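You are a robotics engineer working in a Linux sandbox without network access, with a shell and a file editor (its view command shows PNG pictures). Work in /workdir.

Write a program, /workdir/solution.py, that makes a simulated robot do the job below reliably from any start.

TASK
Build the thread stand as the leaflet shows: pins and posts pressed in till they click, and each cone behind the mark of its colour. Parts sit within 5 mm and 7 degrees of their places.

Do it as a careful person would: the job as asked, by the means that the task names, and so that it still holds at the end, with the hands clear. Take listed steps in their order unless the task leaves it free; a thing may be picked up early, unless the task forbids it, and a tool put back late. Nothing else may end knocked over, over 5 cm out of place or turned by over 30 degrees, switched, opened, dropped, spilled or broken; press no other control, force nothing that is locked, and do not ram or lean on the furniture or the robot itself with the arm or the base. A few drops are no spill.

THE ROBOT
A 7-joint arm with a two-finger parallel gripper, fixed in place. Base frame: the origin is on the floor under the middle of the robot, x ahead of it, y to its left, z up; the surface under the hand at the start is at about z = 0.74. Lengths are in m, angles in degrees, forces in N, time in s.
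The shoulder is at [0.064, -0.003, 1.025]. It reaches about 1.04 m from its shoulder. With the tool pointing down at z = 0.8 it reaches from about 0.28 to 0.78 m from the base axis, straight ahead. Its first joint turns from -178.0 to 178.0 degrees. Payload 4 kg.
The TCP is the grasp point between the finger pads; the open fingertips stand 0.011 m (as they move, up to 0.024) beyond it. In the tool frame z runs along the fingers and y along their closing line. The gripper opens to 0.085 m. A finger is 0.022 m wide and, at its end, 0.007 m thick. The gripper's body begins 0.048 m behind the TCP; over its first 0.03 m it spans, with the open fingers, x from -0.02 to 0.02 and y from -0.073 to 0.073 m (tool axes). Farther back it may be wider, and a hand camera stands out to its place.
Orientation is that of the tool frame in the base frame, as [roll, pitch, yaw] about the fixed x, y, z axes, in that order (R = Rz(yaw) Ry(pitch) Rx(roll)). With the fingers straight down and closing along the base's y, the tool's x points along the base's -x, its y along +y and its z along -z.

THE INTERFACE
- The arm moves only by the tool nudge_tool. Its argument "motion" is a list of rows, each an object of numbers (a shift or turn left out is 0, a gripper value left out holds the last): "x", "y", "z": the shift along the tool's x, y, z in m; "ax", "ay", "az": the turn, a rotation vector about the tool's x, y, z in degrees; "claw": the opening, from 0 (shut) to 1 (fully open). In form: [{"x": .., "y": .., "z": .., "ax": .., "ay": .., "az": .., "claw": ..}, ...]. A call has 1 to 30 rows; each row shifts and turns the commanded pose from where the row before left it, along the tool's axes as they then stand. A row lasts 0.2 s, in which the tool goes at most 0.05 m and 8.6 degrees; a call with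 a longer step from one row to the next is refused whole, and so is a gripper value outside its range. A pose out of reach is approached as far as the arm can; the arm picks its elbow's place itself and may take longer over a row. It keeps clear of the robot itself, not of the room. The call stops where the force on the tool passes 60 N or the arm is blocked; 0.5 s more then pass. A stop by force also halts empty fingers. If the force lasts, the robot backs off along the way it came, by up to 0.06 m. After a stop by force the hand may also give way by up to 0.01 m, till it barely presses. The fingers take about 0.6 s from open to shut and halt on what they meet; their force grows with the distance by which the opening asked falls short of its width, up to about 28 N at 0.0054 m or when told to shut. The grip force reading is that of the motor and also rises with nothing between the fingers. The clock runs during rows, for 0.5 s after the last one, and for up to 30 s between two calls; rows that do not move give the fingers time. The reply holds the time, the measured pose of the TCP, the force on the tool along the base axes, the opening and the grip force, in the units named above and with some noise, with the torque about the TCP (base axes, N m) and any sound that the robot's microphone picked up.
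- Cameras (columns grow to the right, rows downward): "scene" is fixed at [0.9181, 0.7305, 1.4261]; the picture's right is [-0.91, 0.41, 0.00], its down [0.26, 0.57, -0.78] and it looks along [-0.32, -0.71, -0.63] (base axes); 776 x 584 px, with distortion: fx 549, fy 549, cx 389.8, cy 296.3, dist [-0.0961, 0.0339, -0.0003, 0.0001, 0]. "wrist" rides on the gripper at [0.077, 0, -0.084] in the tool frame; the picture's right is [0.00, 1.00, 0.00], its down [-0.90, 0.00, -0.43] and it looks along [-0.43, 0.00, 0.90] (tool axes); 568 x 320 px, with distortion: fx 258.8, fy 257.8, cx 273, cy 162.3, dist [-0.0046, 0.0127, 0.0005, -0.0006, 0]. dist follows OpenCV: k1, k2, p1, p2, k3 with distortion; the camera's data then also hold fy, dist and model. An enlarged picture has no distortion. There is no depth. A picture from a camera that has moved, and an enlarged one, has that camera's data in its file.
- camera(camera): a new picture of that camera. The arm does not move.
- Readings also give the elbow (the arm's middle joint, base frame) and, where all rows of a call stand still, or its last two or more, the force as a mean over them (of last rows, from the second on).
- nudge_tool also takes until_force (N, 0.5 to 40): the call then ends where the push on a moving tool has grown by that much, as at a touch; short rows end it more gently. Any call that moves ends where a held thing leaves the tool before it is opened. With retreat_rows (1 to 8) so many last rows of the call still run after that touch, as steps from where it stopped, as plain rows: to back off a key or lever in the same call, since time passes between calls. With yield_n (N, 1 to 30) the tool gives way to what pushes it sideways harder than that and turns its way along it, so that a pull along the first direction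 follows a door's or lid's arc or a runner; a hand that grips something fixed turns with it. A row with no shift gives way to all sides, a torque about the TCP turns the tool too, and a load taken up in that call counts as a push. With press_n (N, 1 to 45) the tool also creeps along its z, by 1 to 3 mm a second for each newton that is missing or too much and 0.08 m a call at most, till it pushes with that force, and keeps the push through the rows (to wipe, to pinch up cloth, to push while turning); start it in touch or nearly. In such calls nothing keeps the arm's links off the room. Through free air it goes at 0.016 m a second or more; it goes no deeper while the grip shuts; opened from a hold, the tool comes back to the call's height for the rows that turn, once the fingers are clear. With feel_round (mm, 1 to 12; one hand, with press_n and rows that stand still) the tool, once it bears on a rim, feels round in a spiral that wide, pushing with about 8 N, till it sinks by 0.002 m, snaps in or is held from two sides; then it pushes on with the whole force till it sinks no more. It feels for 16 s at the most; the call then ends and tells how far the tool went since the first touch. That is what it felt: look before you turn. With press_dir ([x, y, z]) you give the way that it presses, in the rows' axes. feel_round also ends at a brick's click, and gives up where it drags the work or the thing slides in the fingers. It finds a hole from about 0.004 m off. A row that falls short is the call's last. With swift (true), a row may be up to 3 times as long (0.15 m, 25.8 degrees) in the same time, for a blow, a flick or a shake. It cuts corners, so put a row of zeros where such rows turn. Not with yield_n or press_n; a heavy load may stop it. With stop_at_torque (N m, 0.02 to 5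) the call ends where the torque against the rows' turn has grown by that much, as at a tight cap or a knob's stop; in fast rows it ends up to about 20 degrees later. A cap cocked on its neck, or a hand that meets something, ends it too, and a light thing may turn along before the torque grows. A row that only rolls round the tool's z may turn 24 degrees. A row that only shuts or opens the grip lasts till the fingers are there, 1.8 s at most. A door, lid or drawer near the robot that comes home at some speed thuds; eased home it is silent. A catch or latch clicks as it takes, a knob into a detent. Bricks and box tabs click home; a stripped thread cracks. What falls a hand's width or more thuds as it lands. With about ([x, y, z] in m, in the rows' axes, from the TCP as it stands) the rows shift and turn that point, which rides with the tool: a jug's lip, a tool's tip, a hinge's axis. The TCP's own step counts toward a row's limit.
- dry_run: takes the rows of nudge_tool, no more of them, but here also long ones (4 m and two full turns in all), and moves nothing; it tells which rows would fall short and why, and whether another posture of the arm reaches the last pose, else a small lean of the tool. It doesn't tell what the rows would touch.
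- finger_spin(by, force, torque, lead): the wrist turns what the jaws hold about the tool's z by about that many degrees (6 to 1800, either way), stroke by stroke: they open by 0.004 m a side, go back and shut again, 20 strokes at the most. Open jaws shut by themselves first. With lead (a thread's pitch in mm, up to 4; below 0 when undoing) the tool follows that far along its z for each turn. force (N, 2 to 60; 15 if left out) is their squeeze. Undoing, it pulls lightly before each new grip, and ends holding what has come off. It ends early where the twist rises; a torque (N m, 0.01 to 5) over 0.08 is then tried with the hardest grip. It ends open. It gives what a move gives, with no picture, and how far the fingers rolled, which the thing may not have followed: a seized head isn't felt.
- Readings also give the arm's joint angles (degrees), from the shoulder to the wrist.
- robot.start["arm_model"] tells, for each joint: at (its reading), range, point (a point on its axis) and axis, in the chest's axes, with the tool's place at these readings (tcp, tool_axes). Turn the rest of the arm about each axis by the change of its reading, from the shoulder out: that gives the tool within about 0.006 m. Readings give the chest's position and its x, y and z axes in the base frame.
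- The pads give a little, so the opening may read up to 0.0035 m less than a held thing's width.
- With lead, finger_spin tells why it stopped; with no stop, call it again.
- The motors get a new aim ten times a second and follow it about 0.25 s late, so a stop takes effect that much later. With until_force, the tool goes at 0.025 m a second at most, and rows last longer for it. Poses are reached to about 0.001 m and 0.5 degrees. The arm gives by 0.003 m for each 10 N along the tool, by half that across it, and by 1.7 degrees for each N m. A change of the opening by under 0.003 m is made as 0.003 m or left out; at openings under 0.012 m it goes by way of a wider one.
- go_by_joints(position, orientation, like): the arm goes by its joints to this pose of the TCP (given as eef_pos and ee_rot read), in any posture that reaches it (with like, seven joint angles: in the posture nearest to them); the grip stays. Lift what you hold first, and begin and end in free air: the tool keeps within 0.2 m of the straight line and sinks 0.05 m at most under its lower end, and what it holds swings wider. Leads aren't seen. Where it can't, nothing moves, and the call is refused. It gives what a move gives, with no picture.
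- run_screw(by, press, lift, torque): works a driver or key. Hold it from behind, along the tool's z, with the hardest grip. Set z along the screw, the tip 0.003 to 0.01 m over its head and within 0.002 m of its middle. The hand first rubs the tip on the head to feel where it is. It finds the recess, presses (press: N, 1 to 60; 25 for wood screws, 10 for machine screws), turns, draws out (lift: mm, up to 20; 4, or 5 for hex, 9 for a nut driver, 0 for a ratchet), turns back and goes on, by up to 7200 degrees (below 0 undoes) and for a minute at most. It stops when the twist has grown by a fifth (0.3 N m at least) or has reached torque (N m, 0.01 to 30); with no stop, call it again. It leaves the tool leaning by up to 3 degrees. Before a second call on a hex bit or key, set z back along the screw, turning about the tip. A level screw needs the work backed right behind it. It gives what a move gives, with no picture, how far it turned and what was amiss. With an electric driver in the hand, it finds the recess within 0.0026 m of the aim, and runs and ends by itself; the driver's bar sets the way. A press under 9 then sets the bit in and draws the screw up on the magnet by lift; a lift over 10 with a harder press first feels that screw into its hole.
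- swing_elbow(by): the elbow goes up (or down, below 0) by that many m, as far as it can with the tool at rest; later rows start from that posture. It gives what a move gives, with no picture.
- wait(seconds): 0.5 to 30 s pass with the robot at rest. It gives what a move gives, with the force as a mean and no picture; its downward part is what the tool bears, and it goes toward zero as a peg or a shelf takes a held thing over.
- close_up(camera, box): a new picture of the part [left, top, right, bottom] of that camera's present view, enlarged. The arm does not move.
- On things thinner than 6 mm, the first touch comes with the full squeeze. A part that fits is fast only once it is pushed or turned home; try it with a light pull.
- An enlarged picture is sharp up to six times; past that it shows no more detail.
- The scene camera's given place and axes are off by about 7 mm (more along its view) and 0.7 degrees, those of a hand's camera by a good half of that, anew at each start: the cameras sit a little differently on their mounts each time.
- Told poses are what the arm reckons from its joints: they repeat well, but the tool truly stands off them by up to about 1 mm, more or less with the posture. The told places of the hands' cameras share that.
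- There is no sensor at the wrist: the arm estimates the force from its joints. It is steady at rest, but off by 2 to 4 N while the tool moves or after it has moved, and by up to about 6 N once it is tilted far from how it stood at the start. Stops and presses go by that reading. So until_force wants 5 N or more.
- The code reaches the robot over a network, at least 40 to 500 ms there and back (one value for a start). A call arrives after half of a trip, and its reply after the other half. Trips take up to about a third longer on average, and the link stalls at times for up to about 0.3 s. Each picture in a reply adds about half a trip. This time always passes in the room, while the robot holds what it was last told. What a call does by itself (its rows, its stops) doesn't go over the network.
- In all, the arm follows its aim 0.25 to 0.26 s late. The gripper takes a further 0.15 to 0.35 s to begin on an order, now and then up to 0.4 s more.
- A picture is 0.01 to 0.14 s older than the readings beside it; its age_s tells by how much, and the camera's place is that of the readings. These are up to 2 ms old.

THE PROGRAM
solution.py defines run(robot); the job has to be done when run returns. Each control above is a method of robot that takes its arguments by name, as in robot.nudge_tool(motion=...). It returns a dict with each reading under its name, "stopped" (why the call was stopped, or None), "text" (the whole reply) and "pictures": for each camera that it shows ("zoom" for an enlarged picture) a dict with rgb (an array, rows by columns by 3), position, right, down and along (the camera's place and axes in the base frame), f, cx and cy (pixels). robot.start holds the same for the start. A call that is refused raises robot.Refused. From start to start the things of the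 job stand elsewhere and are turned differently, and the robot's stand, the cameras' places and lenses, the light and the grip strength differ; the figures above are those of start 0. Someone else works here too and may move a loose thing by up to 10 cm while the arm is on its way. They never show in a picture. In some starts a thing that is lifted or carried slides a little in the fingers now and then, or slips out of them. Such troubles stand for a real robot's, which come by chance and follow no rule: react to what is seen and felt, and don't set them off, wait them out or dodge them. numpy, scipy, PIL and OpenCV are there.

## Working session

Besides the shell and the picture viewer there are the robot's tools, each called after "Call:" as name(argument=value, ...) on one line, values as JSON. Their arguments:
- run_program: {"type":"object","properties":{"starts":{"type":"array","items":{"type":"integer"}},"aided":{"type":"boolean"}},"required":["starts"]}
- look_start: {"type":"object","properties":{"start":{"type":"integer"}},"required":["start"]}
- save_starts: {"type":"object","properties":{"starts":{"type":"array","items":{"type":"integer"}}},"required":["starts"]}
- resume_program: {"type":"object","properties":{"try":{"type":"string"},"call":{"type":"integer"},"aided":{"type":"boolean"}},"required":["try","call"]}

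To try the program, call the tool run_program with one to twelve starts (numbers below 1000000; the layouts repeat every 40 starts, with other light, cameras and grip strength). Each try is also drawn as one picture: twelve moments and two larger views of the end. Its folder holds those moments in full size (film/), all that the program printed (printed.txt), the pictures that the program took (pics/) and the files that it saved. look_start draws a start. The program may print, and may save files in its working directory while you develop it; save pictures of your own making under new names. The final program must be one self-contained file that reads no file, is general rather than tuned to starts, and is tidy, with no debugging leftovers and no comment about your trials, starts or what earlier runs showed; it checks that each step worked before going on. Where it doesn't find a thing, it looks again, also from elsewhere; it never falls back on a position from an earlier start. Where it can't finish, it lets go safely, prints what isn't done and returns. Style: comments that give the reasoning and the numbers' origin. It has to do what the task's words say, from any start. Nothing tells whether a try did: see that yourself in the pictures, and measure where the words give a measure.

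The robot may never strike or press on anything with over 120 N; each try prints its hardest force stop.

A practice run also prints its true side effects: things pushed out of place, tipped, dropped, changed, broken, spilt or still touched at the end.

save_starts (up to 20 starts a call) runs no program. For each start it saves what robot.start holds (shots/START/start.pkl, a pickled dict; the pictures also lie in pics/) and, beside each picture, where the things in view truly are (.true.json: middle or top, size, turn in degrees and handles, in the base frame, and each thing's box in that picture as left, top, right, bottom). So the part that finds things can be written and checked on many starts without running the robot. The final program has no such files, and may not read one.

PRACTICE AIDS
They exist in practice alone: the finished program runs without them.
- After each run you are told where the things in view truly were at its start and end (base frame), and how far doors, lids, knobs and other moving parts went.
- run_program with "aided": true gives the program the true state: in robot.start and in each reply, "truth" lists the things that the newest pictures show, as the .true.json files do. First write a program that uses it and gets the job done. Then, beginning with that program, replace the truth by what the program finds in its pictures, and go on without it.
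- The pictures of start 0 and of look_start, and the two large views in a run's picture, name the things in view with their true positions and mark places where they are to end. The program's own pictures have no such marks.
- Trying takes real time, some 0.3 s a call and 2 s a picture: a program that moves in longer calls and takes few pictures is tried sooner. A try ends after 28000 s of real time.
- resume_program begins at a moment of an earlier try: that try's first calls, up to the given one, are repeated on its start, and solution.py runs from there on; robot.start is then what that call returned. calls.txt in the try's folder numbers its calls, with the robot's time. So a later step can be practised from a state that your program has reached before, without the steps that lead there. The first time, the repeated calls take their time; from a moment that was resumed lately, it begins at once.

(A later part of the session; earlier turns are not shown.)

Call:
run_program(starts=[3], aided=true)

```text
start 3: the program ran to its end; ended at 0 s after 1 calls; force stops 0; side effects: none; picture: runs/014_start3/film.png
truly, at the start (base frame, m): thread stand base middle [0.75, -0.01, 0.751], turned 90.0 degrees; felted saucer middle [0.75, -0.225, 0.753], turned 90.0 degrees; cone holder middle [0.75, 0.247, 0.768], turned 90.0 degrees; red overlocker cone middle [0.66, 0.327, 0.803], turned 90.0 degrees; felted saucer middle [0.66, -0.225, 0.753], turned 90.0 degrees; cone holder middle [0.66, 0.247, 0.768], turned 90.0 degrees; yellow overlocker cone middle [0.57, 0.327, 0.803], turned 90.0 degrees; felted saucer middle [0.57, -0.225, 0.753], turned 90.0 degrees; cone holder middle [0.57, 0.247, 0.768], turned 90.0 degrees; blue overlocker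 cone middle [0.75, 0.327, 0.803], turned 90.0 degrees; thread guide middle [0.66, -0.365, 0.761], turned 180.0 degrees; spool pin middle [0.75, 0.187, 0.81], turned 90.0 degrees; spool pin middle [0.66, 0.187, 0.81], turned 90.0 degrees; spool pin middle [0.57, 0.187, 0.81], turned 90.0 degrees; tall post middle [0.69, -0.305, 0.864], turned 90.0 degrees; tall post middle [0.59, -0.305, 0.864], turned 90.0 degrees
truly, at the end (base frame, m): thread stand base middle [0.75, -0.01, 0.751], turned 90.0 degrees; felted saucer middle [0.75, -0.225, 0.753], turned 90.0 degrees; cone holder middle [0.75, 0.247, 0.768], turned 90.0 degrees; red overlocker cone middle [0.66, 0.327, 0.803], turned 90.0 degrees; felted saucer middle [0.66, -0.225, 0.753], turned 90.0 degrees; cone holder middle [0.66, 0.247, 0.768], turned 90.0 degrees; yellow overlocker cone middle [0.57, 0.327, 0.803], turned 90.0 degrees; felted saucer middle [0.57, -0.225, 0.753], turned 90.0 degrees; cone holder middle [0.57, 0.247, 0.768], turned 90.0 degrees; blue overlocker cone middle [0.75, 0.327, 0.803], turned 90.0 degrees; thread guide middle [0.66, -0.365, 0.761], turned 180.0 degrees; spool pin middle [0.75, 0.187, 0.81], turned 90.0 degrees; spool pin middle [0.66, 0.187, 0.81], turned 90.0 degrees; spool pin middle [0.57, 0.187, 0.81], turned 90.0 degrees; tall post middle [0.69, -0.305, 0.864], turned 90.0 degrees; tall post middle [0.59, -0.305, 0.864], turned 90.0 degrees
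 last):
  File "solution.py", line 1186, in run
    try: _run(_Spy(robot))
         ~~~~^^^^^^^^^^^^^
  File "solution.py", line 1127, in run
    builder = Builder(robot)
  File "solution.py", line 712, in __init__
    self.arm = Arm(robot)
               ~~~^^^^^^^
  File "solution.py", line 575, in __init__
    self.read(reply)
    ~~~~~~~~~^^^^^^^
  File "solution.py", line 586, in read
    self.place = np.array(reply['eef_pos'])
                          ~~~~~^^^^^^^^^^^
KeyError: 'eef_pos'
```

```bash
cd /workdir/my; wc -l p1.py p2.py p3.py p4.py dev.py; cat mk.sh; cat p1.py
```

```text
  336 p1.py
  175 p2.py
  155 p3.py
  466 p4.py
   55 dev.py
 1187 total
cd /workdir/my; cat p1.py p2.py p3.py p4.py > final.py; if [ "$1" = final ]; then cp final.py ../solution.py; else cat final.py dev.py > ../solution.py; fi; python -m py_compile ../solution.py; rm -rf ../__pycache__
"""Builds the thread stand: pins, saucers, holders, cones, posts and the guide, in the leaflet's order.

Everything is found with the wrist camera, whose mount is first calibrated on the holes of the base.
Parts are spotted by colour and then measured by fitting their outlines to enlarged pictures: before
each grasp, again in the hand together with their seat, and once more after they are let go.
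Lengths are in m (tables of shapes in mm), angles in degrees, forces in N.
"""
import itertools

import cv2
import numpy as np
from scipy.optimize import least_squares
from scipy.spatial.transform import Rotation

MM = 0.001
X, Y, UP = np.eye(3)

TABLE = 0.740                   # from the task
BOARD = TABLE + 0.008           # top of the two boards that the parts come on
DECK = TABLE + 0.022            # top of the base
ROD_FOOT = DECK - 0.014         # the base's holes are 14 mm deep


# ---------------------------------------------------------------- geometry

def turn(vector):
    return Rotation.from_rotvec(vector, degrees=True).as_matrix()


def turn_vector(matrix):
    return Rotation.from_matrix(matrix).as_rotvec(degrees=True)


def length(v):
    return np.linalg.norm(v, axis=-1)


def unit(v):
    return v / np.maximum(length(v), 1e-12)[..., None]


def bearing(v):
    return np.degrees(np.arctan2(v[1], v[0]))


def hand(yaw, tilt):
    """Tool axes with the camera towards `yaw` and the wrist leaning back from it by `tilt`."""
    return turn(yaw * UP) @ turn(-tilt * Y) @ np.diag([1.0, -1.0, -1.0])


# ---------------------------------------------------------------- the parts

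def circle(x, y, z, r, sign, count=32):
    """Edge points as rows of (place, tangent, sign). Sign: 1 bright inside, -1 dark inside, 0 either."""
    a = np.arange(count) * 2 * np.pi / count
    c, s, one = np.cos(a), np.sin(a), np.ones(count)
    return np.c_[x + r * c, y + r * s, z * one, -s, c, 0 * one, sign * one]


def line(start, end, sign, count):
    """Edge points along a line whose inside is to its left."""
    start, end = np.array(start), np.array(end)
    places = np.linspace(start, end, 2 * count + 1)[1::2]
    return np.c_[places, np.tile([*unit(end - start), sign], (count, 1))]


class Round:
    """A turned part: its profile as (height, radius) and the rings that show as (height, radius, sign)."""

    def __init__(self, name, profile, rings):
        self.name = name
        self.h, self.r = np.array(profile, float).T * MM
        self.height = self.h[-1]
        self.rings = np.vstack([circle(0, 0, h * MM, r * MM, sign) for h, r, sign in rings])
        heights = np.linspace(0, self.height, int(self.height / 0.008) + 2)
        self.spine = np.c_[0 * heights, 0 * heights, heights]

    def distance(self, p):
        """Distance of points in the part's frame from its surface, below 0 inside."""
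        out = length(p[..., :2]) - np.interp(p[..., 2], self.h, self.r)
        beyond = np.maximum(-p[..., 2], p[..., 2] - self.height)
        return np.where((out > 0) & (beyond > 0), np.hypot(out, beyond), np.maximum(out, beyond))

    def balls(self):
        """Balls that trace the surface, as rows of (place, radius)."""
        rims = [circle(0, 0, h, np.interp(h, self.h, self.r) - 0.003, 0, 12)[:, :3] for h in self.spine[:, 2]]
        places = self.spine if self.r.max() < 0.006 else np.vstack(rims)
        places = np.c_[places[:, :2], np.clip(places[:, 2], 0.004, self.height - 0.004)]
        return np.c_[places, np.full(len(places), 0.004)]

    def edges(self, eye):
        """The rings and the flanks' silhouettes that show from `eye`."""
        rows = [self.rings]
        for h0, h1, r0, r1 in zip(self.h, self.h[1:], self.r, self.r[1:]):
            # A sight line grazes a conical flank at this angle from the eye's side.
            cosine = (r0 + (r1 - r0) * (eye[2] - h0) / (h1 - h0)) / max(length(eye[:2]), 1e-6)
            if h1 - h0 > 0.008 and abs(cosine) < 0.95:
                for side in (1, -1):
                    out = turn((bearing(eye) + side * np.degrees(np.arccos(cosine))) * UP) @ X
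                    ends = [r0 * out + h0 * UP, r1 * out + h1 * UP][::side]
                    seen = length(np.cross(ends[1] - ends[0], unit(eye - ends[0])))
                    rows.append(line(*ends, 0, min(int(seen / 0.0015), 24)))
        rows = np.vstack(rows)
        rays = rows[:, None, :3] + unit(eye - rows[:, :3])[:, None] * np.geomspace(0.001, 0.2, 20)[:, None]
        return rows[self.distance(rays).min(1) > -0.0001]


class Bar:
    """A flat part that is long along its y: its size, the size of its top, and edge points on that top."""

    def __init__(self, name, size, top, sign, details):
        self.name, self.size, self.details = name, np.array(size) * MM, np.vstack(details)
        self.height = self.size[2]
        x, y = np.array(top) * MM / 2
        corners = np.array([[x, -y, 0], [x, y, 0], [-x, y, 0], [-x, -y, 0]]) + self.height * UP
        self.sides = np.vstack([line(a, b, sign, int(length(b - a) / 0.008))
                                for a, b in zip(corners, np.roll(corners, -1, 0))])
        self.spine = np.linspace([0, -y, self.height / 2], [0, y, self.height / 2], 30)

    def distance(self, p):
        out = np.abs(p - self.height / 2 * UP) - self.size / 2
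        return length(np.maximum(out, 0)) + np.minimum(out.max(-1), 0)

    def balls(self):
        half = self.height / 2
        return np.array([[*(p + s * (self.size[0] / 2 - half) * X), half] for p in self.spine for s in (1, -1)])

    def edges(self, eye):
        """A side whose wall shows is left out: there the wall's foot is the stronger edge."""
        facing = (np.cross(self.sides[:, 3:6], UP) * unit(eye - self.sides[:, :3])).sum(1)
        return np.vstack([self.sides[facing < 0.03], self.details])


class Easel:
    """The leaflet on its easel, as a wedge that rises towards the robot from its lower edge."""
    name, height, slope = 'leaflet', 0.27, np.radians(62)

    def distance(self, p):
        face = p[..., 0] * np.sin(self.slope) + p[..., 2] * np.cos(self.slope)
        crest = np.hypot(np.maximum(p[..., 0] + self.height / np.tan(self.slope), 0), p[..., 2] - self.height)
        return np.maximum(np.where(p[..., 2] > self.height, crest, face), np.abs(p[..., 1]) - 0.31)


# All measured in calibrated enlarged pictures. The base's marks are on its +x side; its holes are
# 4 mm off the middle, away from them.
PIN_HOLES = (0.078, 0.0, -0.078)
POST_HOLES = (0.135, -0.135)
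HOLE_ROW = -0.004
HOLES = {**{y: 4.3 for y in PIN_HOLES}, **{y: 5.3 for y in POST_HOLES}}       # radii
BASE = Bar('base', (90, 304, 22), (86, 300), 1,
           [circle(HOLE_ROW, y, 0.022, r * MM, -1, 16) for y, r in HOLES.items()]
           + [line([0.030, y + 0.016, 0.022], [0.030, y - 0.016, 0.022], -1, 6) for y in PIN_HOLES])
GUIDE = Bar('guide', (22, 292, 10), (22, 292), 0,
            [circle(0, y, 0.010, r * MM, 0, 16) for y in PIN_HOLES for r in (6, 2.8)]
            + [circle(0, y, 0.010, 3.6 * MM, 0, 16) for y in POST_HOLES])
PIN = Round('pin', [(0, 2.5), (3, 4), (122, 4), (125, 2.5)], [(125, 2.5, 0), (122, 4, 0), (3, 4, 0)])
POST = Round('post', [(0, 3.5), (3, 5), (215, 5), (215.01, 3), (230, 3), (233, 1.5)],
             [(215, 5, -1), (215, 3, 1), (230, 3, 0), (233, 1.5, 1), (3, 5, 0)])
SAUCER = Round('saucer', [(0, 27), (9, 27), (9.01, 25.5), (11, 25.5)], [(11, 25.5, 1), (11, 4.6, 0), (9, 27, 0)])
HOLDER = Round('holder', [(0, 17.5), (14, 17.5), (40, 13.5)], [(40, 13.5, 1), (40, 4.6, 0), (0, 17.5, 0)])
CONES = {colour: Round(colour + ' cone', [(0, 23), (8, 23), (8.01, 26), (97, 19.5), (100, 13.5), (110, 12.5)],
                       [(110, 12.5, 0), (110, 9.5, -1), (97, 19.5, 0), (8.01, 26, 0)])
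         for colour in ('red', 'yellow', 'blue')}
SOCKET = Round('socket', [(0, 12), (22, 12)], [(22, 12, 0)])
RODS = (PIN, POST)


class Thing:
    """A shape at a place: the middle of its foot and its axes. Below `floor` it is hidden in something."""

    def __init__(self, shape, foot, axes=np.eye(3), floor=0.0):
        self.shape, self.foot, self.axes, self.floor = shape, np.array(foot, float), axes, floor

    def point(self, local):
        return self.foot + np.asarray(local) @ self.axes.T

    def local(self, points):
        return (points - self.foot) @ self.axes

    def distance(self, points):
        return self.shape.distance(self.local(points))

    @property
    def top(self):
        return self.point(self.shape.height * UP)

    @property
    def lean(self):
        return np.degrees(np.arccos(min(self.axes[2, 2], 1)))

    def edges(self, eye):
        rows = self.shape.edges(self.local(eye))
        rows = rows[self.point(rows[:, :3])[:, 2] > self.floor]
        return self.point(rows[:, :3]), rows[:, 3:6] @ self.axes.T, rows[:, 6]

    def moved(self, twist):
        """Shifted by twist[:3] and turned about its foot by twist[3:] (radians)."""
        return Thing(self.shape, self.foot + twist[:3], turn(np.degrees(twist[3:])) @ self.axes, self.floor)

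    def shift(self, direction, sigma):
        """A freedom for `fit`: a shift that is likely to be about `sigma` long."""
        return np.r_[direction * sigma, 0, 0, 0]

    def swing(self, axis, sigma, pivot=None):
        """A freedom for `fit`: a turn about `pivot` that is likely to be about `sigma` wide."""
        spin = axis * np.radians(sigma)
        return np.r_[np.cross(spin, 0 * UP if pivot is None else self.foot - pivot), spin]


# ---------------------------------------------------------------- pictures

class Picture:
    """A picture with its camera; `mount` corrects the camera's told place and axes, `white` its colours."""

    def __init__(self, data, mount=np.zeros(6), white=np.ones(3)):
        self.rgb = (data['rgb'] / white).astype(np.float32)
        self.log = np.log(self.rgb + 12)            # contrasts in it are the same in light and in shade
        self.focal = np.array([data['f'], data.get('fy', data['f'])])
        self.centre = np.array([data['cx'], data['cy']])
        self.dist = data.get('dist', np.zeros(5))
        u, _, v = np.linalg.svd(np.array([data['right'], data['down'], data['along']]).T)
        self.told = np.array(data['position']), u @ v
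        self.remount(mount)

    def remount(self, mount):
        place, axes = self.told
        self.eye, self.axes = place + axes @ mount[:3], axes @ turn(np.degrees(mount[3:]))

    def pixel(self, points):
        d = (points - self.eye) @ self.axes
        q = d[..., :2] / np.maximum(d[..., 2:], 0.001)
        if np.any(self.dist):
            k1, k2, p1, p2, k3 = self.dist
            x, y = q[..., 0], q[..., 1]
            r = x * x + y * y
            gain = 1 + r * (k1 + r * (k2 + r * k3))
            q = np.stack([x * gain + 2 * p1 * x * y + p2 * (r + 2 * x * x),
                          y * gain + p1 * (r + 2 * y * y) + 2 * p2 * x * y], -1)
        return q * self.focal + self.centre

    def shows(self, points, margin=3):
        uv = self.pixel(points)
        return np.all((uv > margin) & (uv < np.array(self.rgb.shape[1::-1]) - 1 - margin), -1)

    def scale(self, points):
        """Pixels per metre at these points."""
        return self.focal[0] / np.maximum((points - self.eye) @ self.axes[:, 2], 0.001)

    def outline(self, thing):
        """The thing's edge points in this picture: places, pixels, outward normals and signs."""
        places, tangents, signs = thing.edges(self.eye)
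        keep = self.shows(places)
        places, uv = places[keep], self.pixel(places[keep])
        along = unit(self.pixel(places + 1e-5 * tangents[keep]) - uv)
        return places, uv, along[:, ::-1] * [-1, 1], signs[keep]

    def contrast(self, uv, normals, signs, blur):
        """How strong an edge with these normals and signs is at these pixels."""
        image = cv2.GaussianBlur(self.log, (0, 0), blur)
        step = sample(image, uv - blur * normals) - sample(image, uv + blur * normals)
        return np.where(signs == 0, length(step) / np.sqrt(3), signs * step.mean(-1))


def sample(image, uv):
    uv = uv.astype(np.float32)
    return cv2.remap(image, uv[..., 0], uv[..., 1], cv2.INTER_LINEAR, borderMode=cv2.BORDER_REPLICATE)


# ---------------------------------------------------------------- fitting outlines

def displacement(thing, places, twists):
    """How far each of the twists (rows) moves each of the places, to first order."""
    return twists[:, None, :3] + np.cross(twists[:, None, 3:], places - thing.foot)


def sweep(thing, pictures, freedoms):
    """Tries a grid over three sigmas of the freedoms; gives the amounts with the most edge under the outline."""
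    outlines = [(picture, *picture.outline(thing)) for picture in pictures]
    outlines = [o for o in outlines if len(o[1])]
    if not outlines:
        return np.zeros(len(freedoms))
    travel = 6 * np.max([length(p.pixel(places + displacement(thing, places, freedoms)) - uv).max(1)
                         for p, places, uv, _, _ in outlines], 0)
    pitch = max(1.5, (np.prod(travel + 1) / 6000) ** (1 / len(freedoms)))       # pixels between tries
    grid = np.array(list(itertools.product(*[np.linspace(-3, 3, int(t / pitch) // 2 * 2 + 3) for t in travel])))
    total = np.zeros(len(grid))
    for picture, places, _, normals, signs in outlines:
        uv = picture.pixel(places + displacement(thing, places, grid @ freedoms))
        total += np.tanh(picture.contrast(uv, normals, signs, max(1.0, pitch / 2)) / 0.15).sum(1)
    return grid[np.argmax(total * (1 - 0.005 * (grid ** 2).sum(1)))]


def nearest_edges(picture, uv, normals, signs, reach):
    """For each outline point, how far along its normal the best edge is (pixels) and how sure it is."""
    offsets = np.arange(-2 * np.ceil(reach) - 2, 2 * np.ceil(reach) + 2.1) / 2
    strength = picture.contrast(uv + offsets[:, None, None] * normals, normals, signs, 1.0)
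    before, middle, after = strength[:-2], strength[1:-1], strength[2:]
    peaks = (middle >= before) & (middle > after) & (middle > 0.03)     # 3 % is above the grain
    sure = np.tanh(middle / 0.15) * peaks
    best = np.argmax(sure * np.exp(-(offsets[1:-1, None] / reach) ** 2), 0), np.arange(len(uv))
    fine = 0.25 * (before - after)[best] / np.minimum((before - 2 * middle + after)[best], -1e-6)
    return offsets[1:-1][best[0]] + np.clip(fine, -0.25, 0.25), sure[best]


def fit(thing, pictures, freedoms, swept=2):
    """Moves the thing by its freedoms till its outline lies on edges; the first `swept` are searched widely.

    Gives the moved thing and the share of its outline that found an edge.
    """
    freedoms = np.array(freedoms)
    amounts = np.zeros(len(freedoms))
    if swept:
        amounts[:swept] = sweep(thing, pictures, freedoms[:swept])
    for reach in (6, 4, 3, 2, 2, 2):
        trial = thing.moved(amounts @ freedoms)
        slopes, misses, sure, slack = [], [], [], []
        for picture in pictures:
            places, uv, normals, signs = picture.outline(trial)
            if len(uv):
                nudged = picture.pixel(places + 0.01 * displacement(trial, places, freedoms))
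                slopes.append(((nudged - uv) * normals).sum(-1).T / 0.01)
                miss, certainty = nearest_edges(picture, uv, normals, signs, reach)
                misses.append(miss)
                sure.append(certainty)
                slack.append(0.6 + 0.00012 * picture.scale(places))     # grain, and 0.12 mm for the shapes
        if not slopes:
            return thing, 0.0
        slopes, misses, sure, slack = map(np.concatenate, (slopes, misses, sure, slack))
        step = np.zeros(len(freedoms))
        for width in (reach / 2, 1, 0.5, 0.5):
            # Points count for a third, since neighbours err alike; far ones are another thing's edges.
            weights = sure / slack ** 2 / 3 / (1 + ((misses - slopes @ step) / (width * slack)) ** 2)
            weighted = slopes.T * weights
            step = np.linalg.solve(weighted @ slopes + np.eye(len(step)), weighted @ misses - amounts)
        amounts += step
    return thing.moved(amounts @ freedoms), np.mean((sure > 0) & (np.abs(misses - slopes @ step) < slack))
```

```bash
cd /workdir/my; cat p2.py; cat p3.py
```

```text
# ---------------------------------------------------------------- spotting things by colour

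CELL = 0.0015                   # of the plan views: about a pixel of a survey picture


def ramp(value, none, full):
    return np.clip((value - none) / (full - none), 0, 1)


def paint(picture, name):
    """How much each pixel looks like that paint, from 0 to 1.

    The ramps lie between the paints' log ratios of red and of blue to green (with the base taken as
    white), and their log brightness against the picture's median, which is the table's.
    """
    red, blue = picture.log[..., 0] - picture.log[..., 1], picture.log[..., 2] - picture.log[..., 1]
    light = picture.log.mean(2) - np.median(picture.log.mean(2))
    tests = {'white': [ramp(light, 0.15, 0.35), ramp(blue, -0.16, -0.08), ramp(np.abs(red), 0.2, 0.12)],
             'black': [ramp(light, -0.15, -0.5), ramp(np.abs(red), 0.3, 0.2), ramp(np.abs(blue), 0.4, 0.3)],
             'red': [ramp(red, 0.5, 0.7)],
             'yellow': [ramp(blue, -0.42, -0.58), ramp(red, 0.45, 0.35), ramp(light, -0.8, -0.5)],
             'blue': [ramp(blue, 0.2, 0.35)],
             'green': [ramp(red, -0.1, -0.18), ramp(blue, -0.1, -0.18)],
             # The guide's gloss trades colour for brightness.
             'teal': [ramp(light / 2 - red, 0.16, 0.24), ramp(red, -0.02, -0.06), ramp(np.abs(blue), 0.18, 0.1)],
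             'wood': [ramp(blue, -0.08, -0.14), ramp(blue, -0.7, -0.6), ramp(red, 0.0, 0.04), ramp(red, 0.55, 0.45)]}
    if name == 'copper':            # the sockets: only a little redder than the wood around them
        wood = cv2.erode(paint(picture, 'wood'), np.ones((3, 3)))
        around = cv2.GaussianBlur(red * wood, (0, 0), 12) / (cv2.GaussianBlur(wood, (0, 0), 12) + 1e-3)
        return wood * np.clip((red - around) / 0.15, -1, 1)
    return np.min(tests[name], 0).astype(np.float32)


def white_of(picture):
    """The colour of white in a picture of the base: that of its palest pixels."""
    pixels = picture.rgb.reshape(-1, 3)
    white = np.median(pixels[pixels.min(1) >= np.percentile(pixels.min(1), 95)], 0)
    return white / white.mean()


def grid(half):
    steps = np.arange(-round(half / CELL), round(half / CELL) + 1) * CELL
    return np.stack(np.meshgrid(steps, steps, [0.0], indexing='ij'), -1)[:, :, 0]


def band(inner, outer, towards=None):
    """A ring between two radii (mm), or its quarter towards a bearing."""
    places = grid(outer * MM) / MM
    ring = (length(places) >= inner) & (length(places) <= outer)
    return ring if towards is None else ring & (unit(places) @ turn(towards * UP) @ X > 0.7)


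def strip(width, span, axes, rim=0):
    """A rectangle along the axes' y, or, with `rim`, a frame that wide and 4 mm outside it."""
    beyond = (np.abs(grid((span / 2 + width / 2 + rim + 4) * MM) @ axes)[..., :2] / MM - [width / 2, span / 2]).max(-1)
    return (beyond > 4) & (beyond <= 4 + rim) if rim else beyond <= 0


def spots(picture, image, z, patterns, least):
    """Places at height z where the image is higher in a pattern's first mask than in all its others.

    Gives (place, index of the pattern), the clearest first.
    """
    middle = picture.eye + picture.axes[:, 2] * (z - picture.eye[2]) / picture.axes[2, 2]
    places = middle + grid(0.39)
    plan = sample(image, picture.pixel(places)) * picture.shows(places, 0).astype(np.float32)
    scores = []
    for masks in patterns:
        means = [cv2.filter2D(plan, -1, (m / m.sum()).astype(np.float32), borderType=cv2.BORDER_CONSTANT)
                 for m in masks]
        scores.append(means[0] - np.max(means[1:], 0))
    which, score = np.argmax(scores, 0), np.max(scores, 0) * picture.shows(places, 8)
    found = []
    while score.max() > least and len(found) < 8:
        best = np.unravel_index(score.argmax(), score.shape)
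        found.append((places[best], which[best], score[best]))
        score[length(places - places[best]) < 0.025] = 0
    return found


def on_level(thing, sigma):
    """The freedoms of a thing that stands on a level top."""
    turning = [thing.swing(UP, 1.5)] if isinstance(thing.shape, Bar) else []
    return [thing.shift(X, sigma), thing.shift(Y, sigma)] + turning


# For each round part: its paint, the height (mm) that is looked at, the band of radii that shows the
# paint there, the bands that don't, and the least difference between them.
LOOKS = {**{cone: (colour, 99, [(15, 18.5), (0, 9)], 0.48) for colour, cone in CONES.items()},
         SAUCER: ('green', 11, [(7, 23), (30, 35)], 0.55),
         HOLDER: ('white', 40, [(6, 11), (0, 2.5), (22, 27)], 0.62),
         SOCKET: ('copper', 14, [(0, 12)] + [(17, 24, a) for a in range(0, 360, 45)], 0.15)}


def covered(picture, things):
    """The pixels that these things fill, with a margin of 4 pixels."""
    mask = np.zeros(picture.rgb.shape[:2], np.uint8)
    for thing in things:
        uv = picture.pixel(thing.point(thing.shape.balls()[:, :3]))
        hull = cv2.convexHull(np.clip(uv, -5000, 5000).astype(np.int32))
        cv2.fillConvexPoly(mask, hull, 1)
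        cv2.polylines(mask, [hull], True, 1, 8)
    return mask > 0


def find_standing(picture, shape, others):
    """The round things of this shape that stand in the picture, apart from the known `others`."""
    colour, height, bands, least = LOOKS[shape]
    image = paint(picture, colour) * ~covered(picture, others)
    found = spots(picture, image, BOARD + height * MM, [[band(*b) for b in bands]], least)
    return [Thing(shape, place - height * MM * UP) for place, _, _ in found]


def find_bar(picture, shape, colour, z):
    """The base or the guide with its foot at height z, its +x side away from the robot; None if not seen."""
    width, span, _ = shape.size / MM
    headings = [turn(a * UP) for a in range(-90, 90, 3)]
    patterns = [[strip(width - 4, span, axes), strip(width, span, axes, rim=8)] for axes in headings]
    for place, which, _ in spots(picture, paint(picture, colour), z + shape.height, patterns, 0.4)[:1]:
        thing = Thing(shape, place - shape.height * UP, headings[which])
        thing, share = fit(thing, [picture], on_level(thing, 0.004), swept=3)
        if share > 0.4 and picture.shows(thing.point(shape.spine)).all():
            return thing
    return None


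def find_leaflet(picture, base):
    """The leaflet's lower edge: the sharpest step from dark to pale on the way from the base to the robot."""
    xs = np.arange(base.foot[0] - 0.07, 0.3, -0.002)
    places = np.stack(np.meshgrid(xs, np.linspace(-0.05, 0.05, 21), [TABLE], indexing='ij'), -1)[:, :, 0]
    light = np.median(sample(picture.log, picture.pixel(places)).mean(2), 1)
    steps = [light[i:i + 8].mean() - light[max(i - 25, 0):i].max() for i in range(1, len(xs) - 8)]
    return Thing(Easel(), [xs[1 + np.argmax(steps)] + 0.004, 0, TABLE])


def read_marks(picture, base):
    """Which pin hole has which colour in front of it; empty if three marks aren't on the base's +x side."""
    places = base.point([[[0.036, y + along, BASE.height] for along in np.linspace(-0.01, 0.01, 9)] for y in PIN_HOLES])
    shares = {colour: sample(paint(picture, colour), picture.pixel(places)).mean(1) for colour in CONES}
    marks = {PIN_HOLES[share.argmax()]: colour for colour, share in shares.items() if share.max() > 0.4}
    return marks if len(marks) == len(CONES) else {}


def hole(base, y):
    """The mouth of one of the base's holes, as a thing that can be fitted."""
    radius = HOLES[y]
    return Thing(Round('hole', [(0, radius), (0.01, radius)], [(0.01, radius, -1)]),
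                 base.point([HOLE_ROW, y, BASE.height]))


def find_mount(pictures, base):
    """How the camera truly sits on the hand: so that all the pictures agree on where the base's holes are."""
    sightings = []
    for picture in pictures:
        seen, _ = fit(base, [picture], on_level(base, 0.004) + [base.shift(UP, 0.004)])
        for y in HOLES:
            mouth, share = fit(hole(seen, y), [picture], on_level(hole(seen, y), 0.001))
            if share > 0.7:
                sightings.append((picture, y, picture.pixel(mouth.foot)))
    if len(sightings) < 3 * len(pictures):
        return None

    def misses(unknowns):
        mount, (x, y, spin) = unknowns[:6], unknowns[6:]
        moved = base.moved(np.array([x, y, 0, 0, 0, spin]))
        for picture in pictures:
            picture.remount(mount)
        pixels = [p.pixel(moved.point([HOLE_ROW, y, BASE.height])) - uv for p, y, uv in sightings]
        # The task gives the mount to about 4 mm and 0.4 degrees; a hole is seen to about 0.2 pixels.
        return np.r_[np.ravel(pixels) / 0.2, mount[:3] / 0.004, mount[3:] / np.radians(0.4)]

    result = least_squares(misses, np.zeros(9), x_scale=MM, loss='soft_l1', f_scale=2)
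    return result.x[:6] if np.median(np.abs(result.fun)) < 2 else None


# ---------------------------------------------------------------- the arm

class Trouble(Exception):
    """A step did not go as planned."""


class Lost(Trouble):
    """The part has left the fingers."""


OPEN = 0.085


def fingertip(width):
    """How far the fingertips stand beyond the TCP: they swing on 57 mm links, from 24 mm shut to 11 mm open."""
    return 0.0245 - 0.0571 + np.sqrt(0.0571 ** 2 - (width / 2 - 0.005) ** 2)


def hand_balls(width):
    """The hand as balls (place in the tool frame, radius), from the task's figures and pictures of it."""
    tip, y, balls = fingertip(width), width / 2, []

    def add(start, end, radius, count):
        balls.extend([*p, radius] for p in np.linspace(start, end, count))

    for side in (1, -1):
        for x in (0.007, -0.007):
            add([x, side * (y + 0.004), tip - 0.004], [x, side * (y + 0.004), tip - 0.036], 0.004, 6)    # pad
            add([x, side * (y + 0.023), tip - 0.046],
                [x, side * (0.046 + 0.23 * width), -0.07 - 0.2 * width], 0.008, 6)                      # outer link
            add([1.7 * x, side * (y + 0.008), tip - 0.046], [1.7 * x, side * 0.013, -0.075], 0.008, 6)   # inner link
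        add([0, side * (y + 0.007), tip - 0.012], [0, side * (y + 0.012), tip - 0.04], 0.007, 4)        # finger
    add([0, -0.022, -0.068], [0, 0.022, -0.068], 0.02, 3)           # palm
    add([0, 0, -0.098], [0, 0, -0.135], 0.04, 3)                    # body
    add([0, 0, -0.16], [0, 0, -0.28], 0.046, 5)                     # wrist
    add([0, 0, -0.31], [0, 0, -0.31], 0.07, 1)
    add([0.085, 0, -0.099], [0.085, 0, -0.099], 0.023, 1)           # camera and its bracket
    add([0.05, 0, -0.105], [0.065, 0, -0.105], 0.011, 2)
    add([0.055, -0.03, -0.155], [0.055, 0.03, -0.155], 0.02, 4)
    add([-0.048, 0, -0.088], [-0.048, 0, -0.102], 0.02, 2)          # plug
    return np.array(balls)


def between(start, end, shares):
    """Poses on the straight way between two poses (place, axes)."""
    spin = turn_vector(start[1].T @ end[1])
    return [(start[0] + (end[0] - start[0]) * s, start[1] @ turn(spin * s)) for s in shares]


def steps_for(start, end, step, degrees):
    return int(max(length(end[0] - start[0]) / step, length(turn_vector(start[1].T @ end[1])) / degrees)) + 1


class Arm:
    """Moves to poses in the base frame and takes pictures."""

    def __init__(self, robot):
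        self.robot = robot
        self.holding = self.clicked = False
        self.mount, self.white = np.zeros(6), np.ones(3)
        reply = robot.camera(camera='wrist')
        self.read(reply)
        self.aim = self.place, self.axes
        self.lens = Picture(reply['pictures']['wrist'])
        self.lens_on_tool = self.axes.T @ (self.lens.eye - self.place), self.axes.T @ self.lens.axes
        model = robot.start['arm_model']
        shoulder, elbow, wrist = np.array(model['point'])[[1, 3, 5]]
        self.shoulder = np.array(robot.start['chest position']) + model['point'][0] + (shoulder - model['point'][0]) * UP
        self.arm_length = length(elbow - shoulder) + length(wrist - elbow)
        self.hand_length = length(wrist - model['tcp'])

    def read(self, reply):
        self.place = np.array(reply['eef_pos'])
        self.axes = Rotation.from_euler('xyz', reply['ee_rot'], degrees=True).as_matrix()
        self.force, self.width = np.array(reply['contact_force']), reply['width']
        self.clicked |= any(word in row for row in reply['text'].splitlines() if row.startswith('heard')
                            for word in ('snap', 'click'))

    def spare_reach(self, place, axes):
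        return self.arm_length - length(place - self.hand_length * axes[:, 2] - self.shoulder)

    def move(self, place, axes=None, step=0.04, width=None, touch=None, loaded=False):
        """Goes straight to the pose. With `touch` (N) it stops at a touch and tells whether there was one."""
        goal = np.array(place, float), self.aim[1] if axes is None else axes
        count = int(1.5 * steps_for(self.aim, goal, step, 7) + 0.5)     # easing makes the middle rows 1.5 times longer
        shares = np.linspace(0, 1, count + 1)
        poses = between(self.aim, goal, shares if touch else shares ** 2 * (3 - 2 * shares))
        rows = []
        for (p0, a0), (p1, a1) in zip(poses, poses[1:]):
            values = map(float, [*(a0.T @ (p1 - p0)), *turn_vector(a0.T @ a1)])
            rows.append(dict(zip(('x', 'y', 'z', 'ax', 'ay', 'az'), values)))
            if width is not None:
                rows[-1]['claw'] = min(width / OPEN, 1.0)
        for first in range(0, count, 30):
            reply = self.robot.nudge_tool(motion=rows[first:first + 30], **({'until_force': touch} if touch else {}))
            self.read(reply)
            if reply['stopped']:
                break
        stopped = reply['stopped']
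        if stopped:
            self.aim = self.place, self.axes
        elif loaded:
            self.aim = goal
        else:
            # Rows are relative, so the aim is reckoned; in free air the readings take out its drift.
            self.aim = between(goal, (self.place, self.axes), [0.4])[0]
        if self.holding and (self.width < self.holding - 0.006 or 'left the tool' in (stopped or '')):
            self.holding = False
            raise Lost('it slipped out of the fingers')
        if not (touch or loaded) and (stopped or length(self.place - goal[0]) > 0.008):
            self.aim = self.place, self.axes
            raise Trouble('the arm did not get there: ' + (stopped or 'it fell short'))
        return bool(stopped)

    def settle(self, place, axes):
        """Goes to the pose and takes up the half millimetre by which the arm stops short."""
        self.move(place, axes, step=0.015)
        for _ in range(3):
            if length((place - self.place)[:2]) < 0.0003 and length(turn_vector(axes.T @ self.axes)) < 0.2:
                break
            self.aim = self.place, self.axes
            self.move(place, axes, loaded=True)

    def grip(self, width):
        self.holding = False
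        self.read(self.robot.nudge_tool(motion=[{'claw': min(width / OPEN, 1.0)}]))

    def unfold(self):
        """From any starting posture to one with the elbow up and every joint mid-range, high over the table."""
        self.move([*self.place[:2], max(self.place[2], 1.15)], width=OPEN, loaded=True)
        angles = Rotation.from_matrix(hand(0, 25)).as_euler('xyz', degrees=True)
        self.read(self.robot.go_by_joints(position=[0.58, 0, 1.15], orientation=list(angles),
                                          like=[0, 15, 0, 80, 0, 60, 0]))
        self.aim = self.place, self.axes

    def picture(self, box=None):
        if box is None:
            data = self.robot.camera(camera='wrist')['pictures']['wrist']
        else:
            data = self.robot.close_up(camera='wrist', box=[int(round(v)) for v in box])['pictures']['zoom']
        return Picture(data, self.mount, self.white)

    def close_up(self, points, margin):
        """An enlarged picture that shows these points and `margin` around them."""
        self.lens.told = self.place + self.axes @ self.lens_on_tool[0], self.axes @ self.lens_on_tool[1]
        self.lens.remount(self.mount)
        points = np.atleast_2d(points)
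        uv, pad = self.lens.pixel(points), margin * self.lens.scale(points)[:, None]
        size = np.array(self.lens.rgb.shape[1::-1])
        low, high = np.clip((uv - pad).min(0), 0, size), np.clip((uv + pad).max(0), 0, size)
        half = size / 2 * np.clip(((high - low) / size).max(), 1 / 6, 1)        # sharp up to six times
        middle = np.clip((low + high) / 2, half, size - half)
        return self.picture([*(middle - half), *(middle + half)])
```

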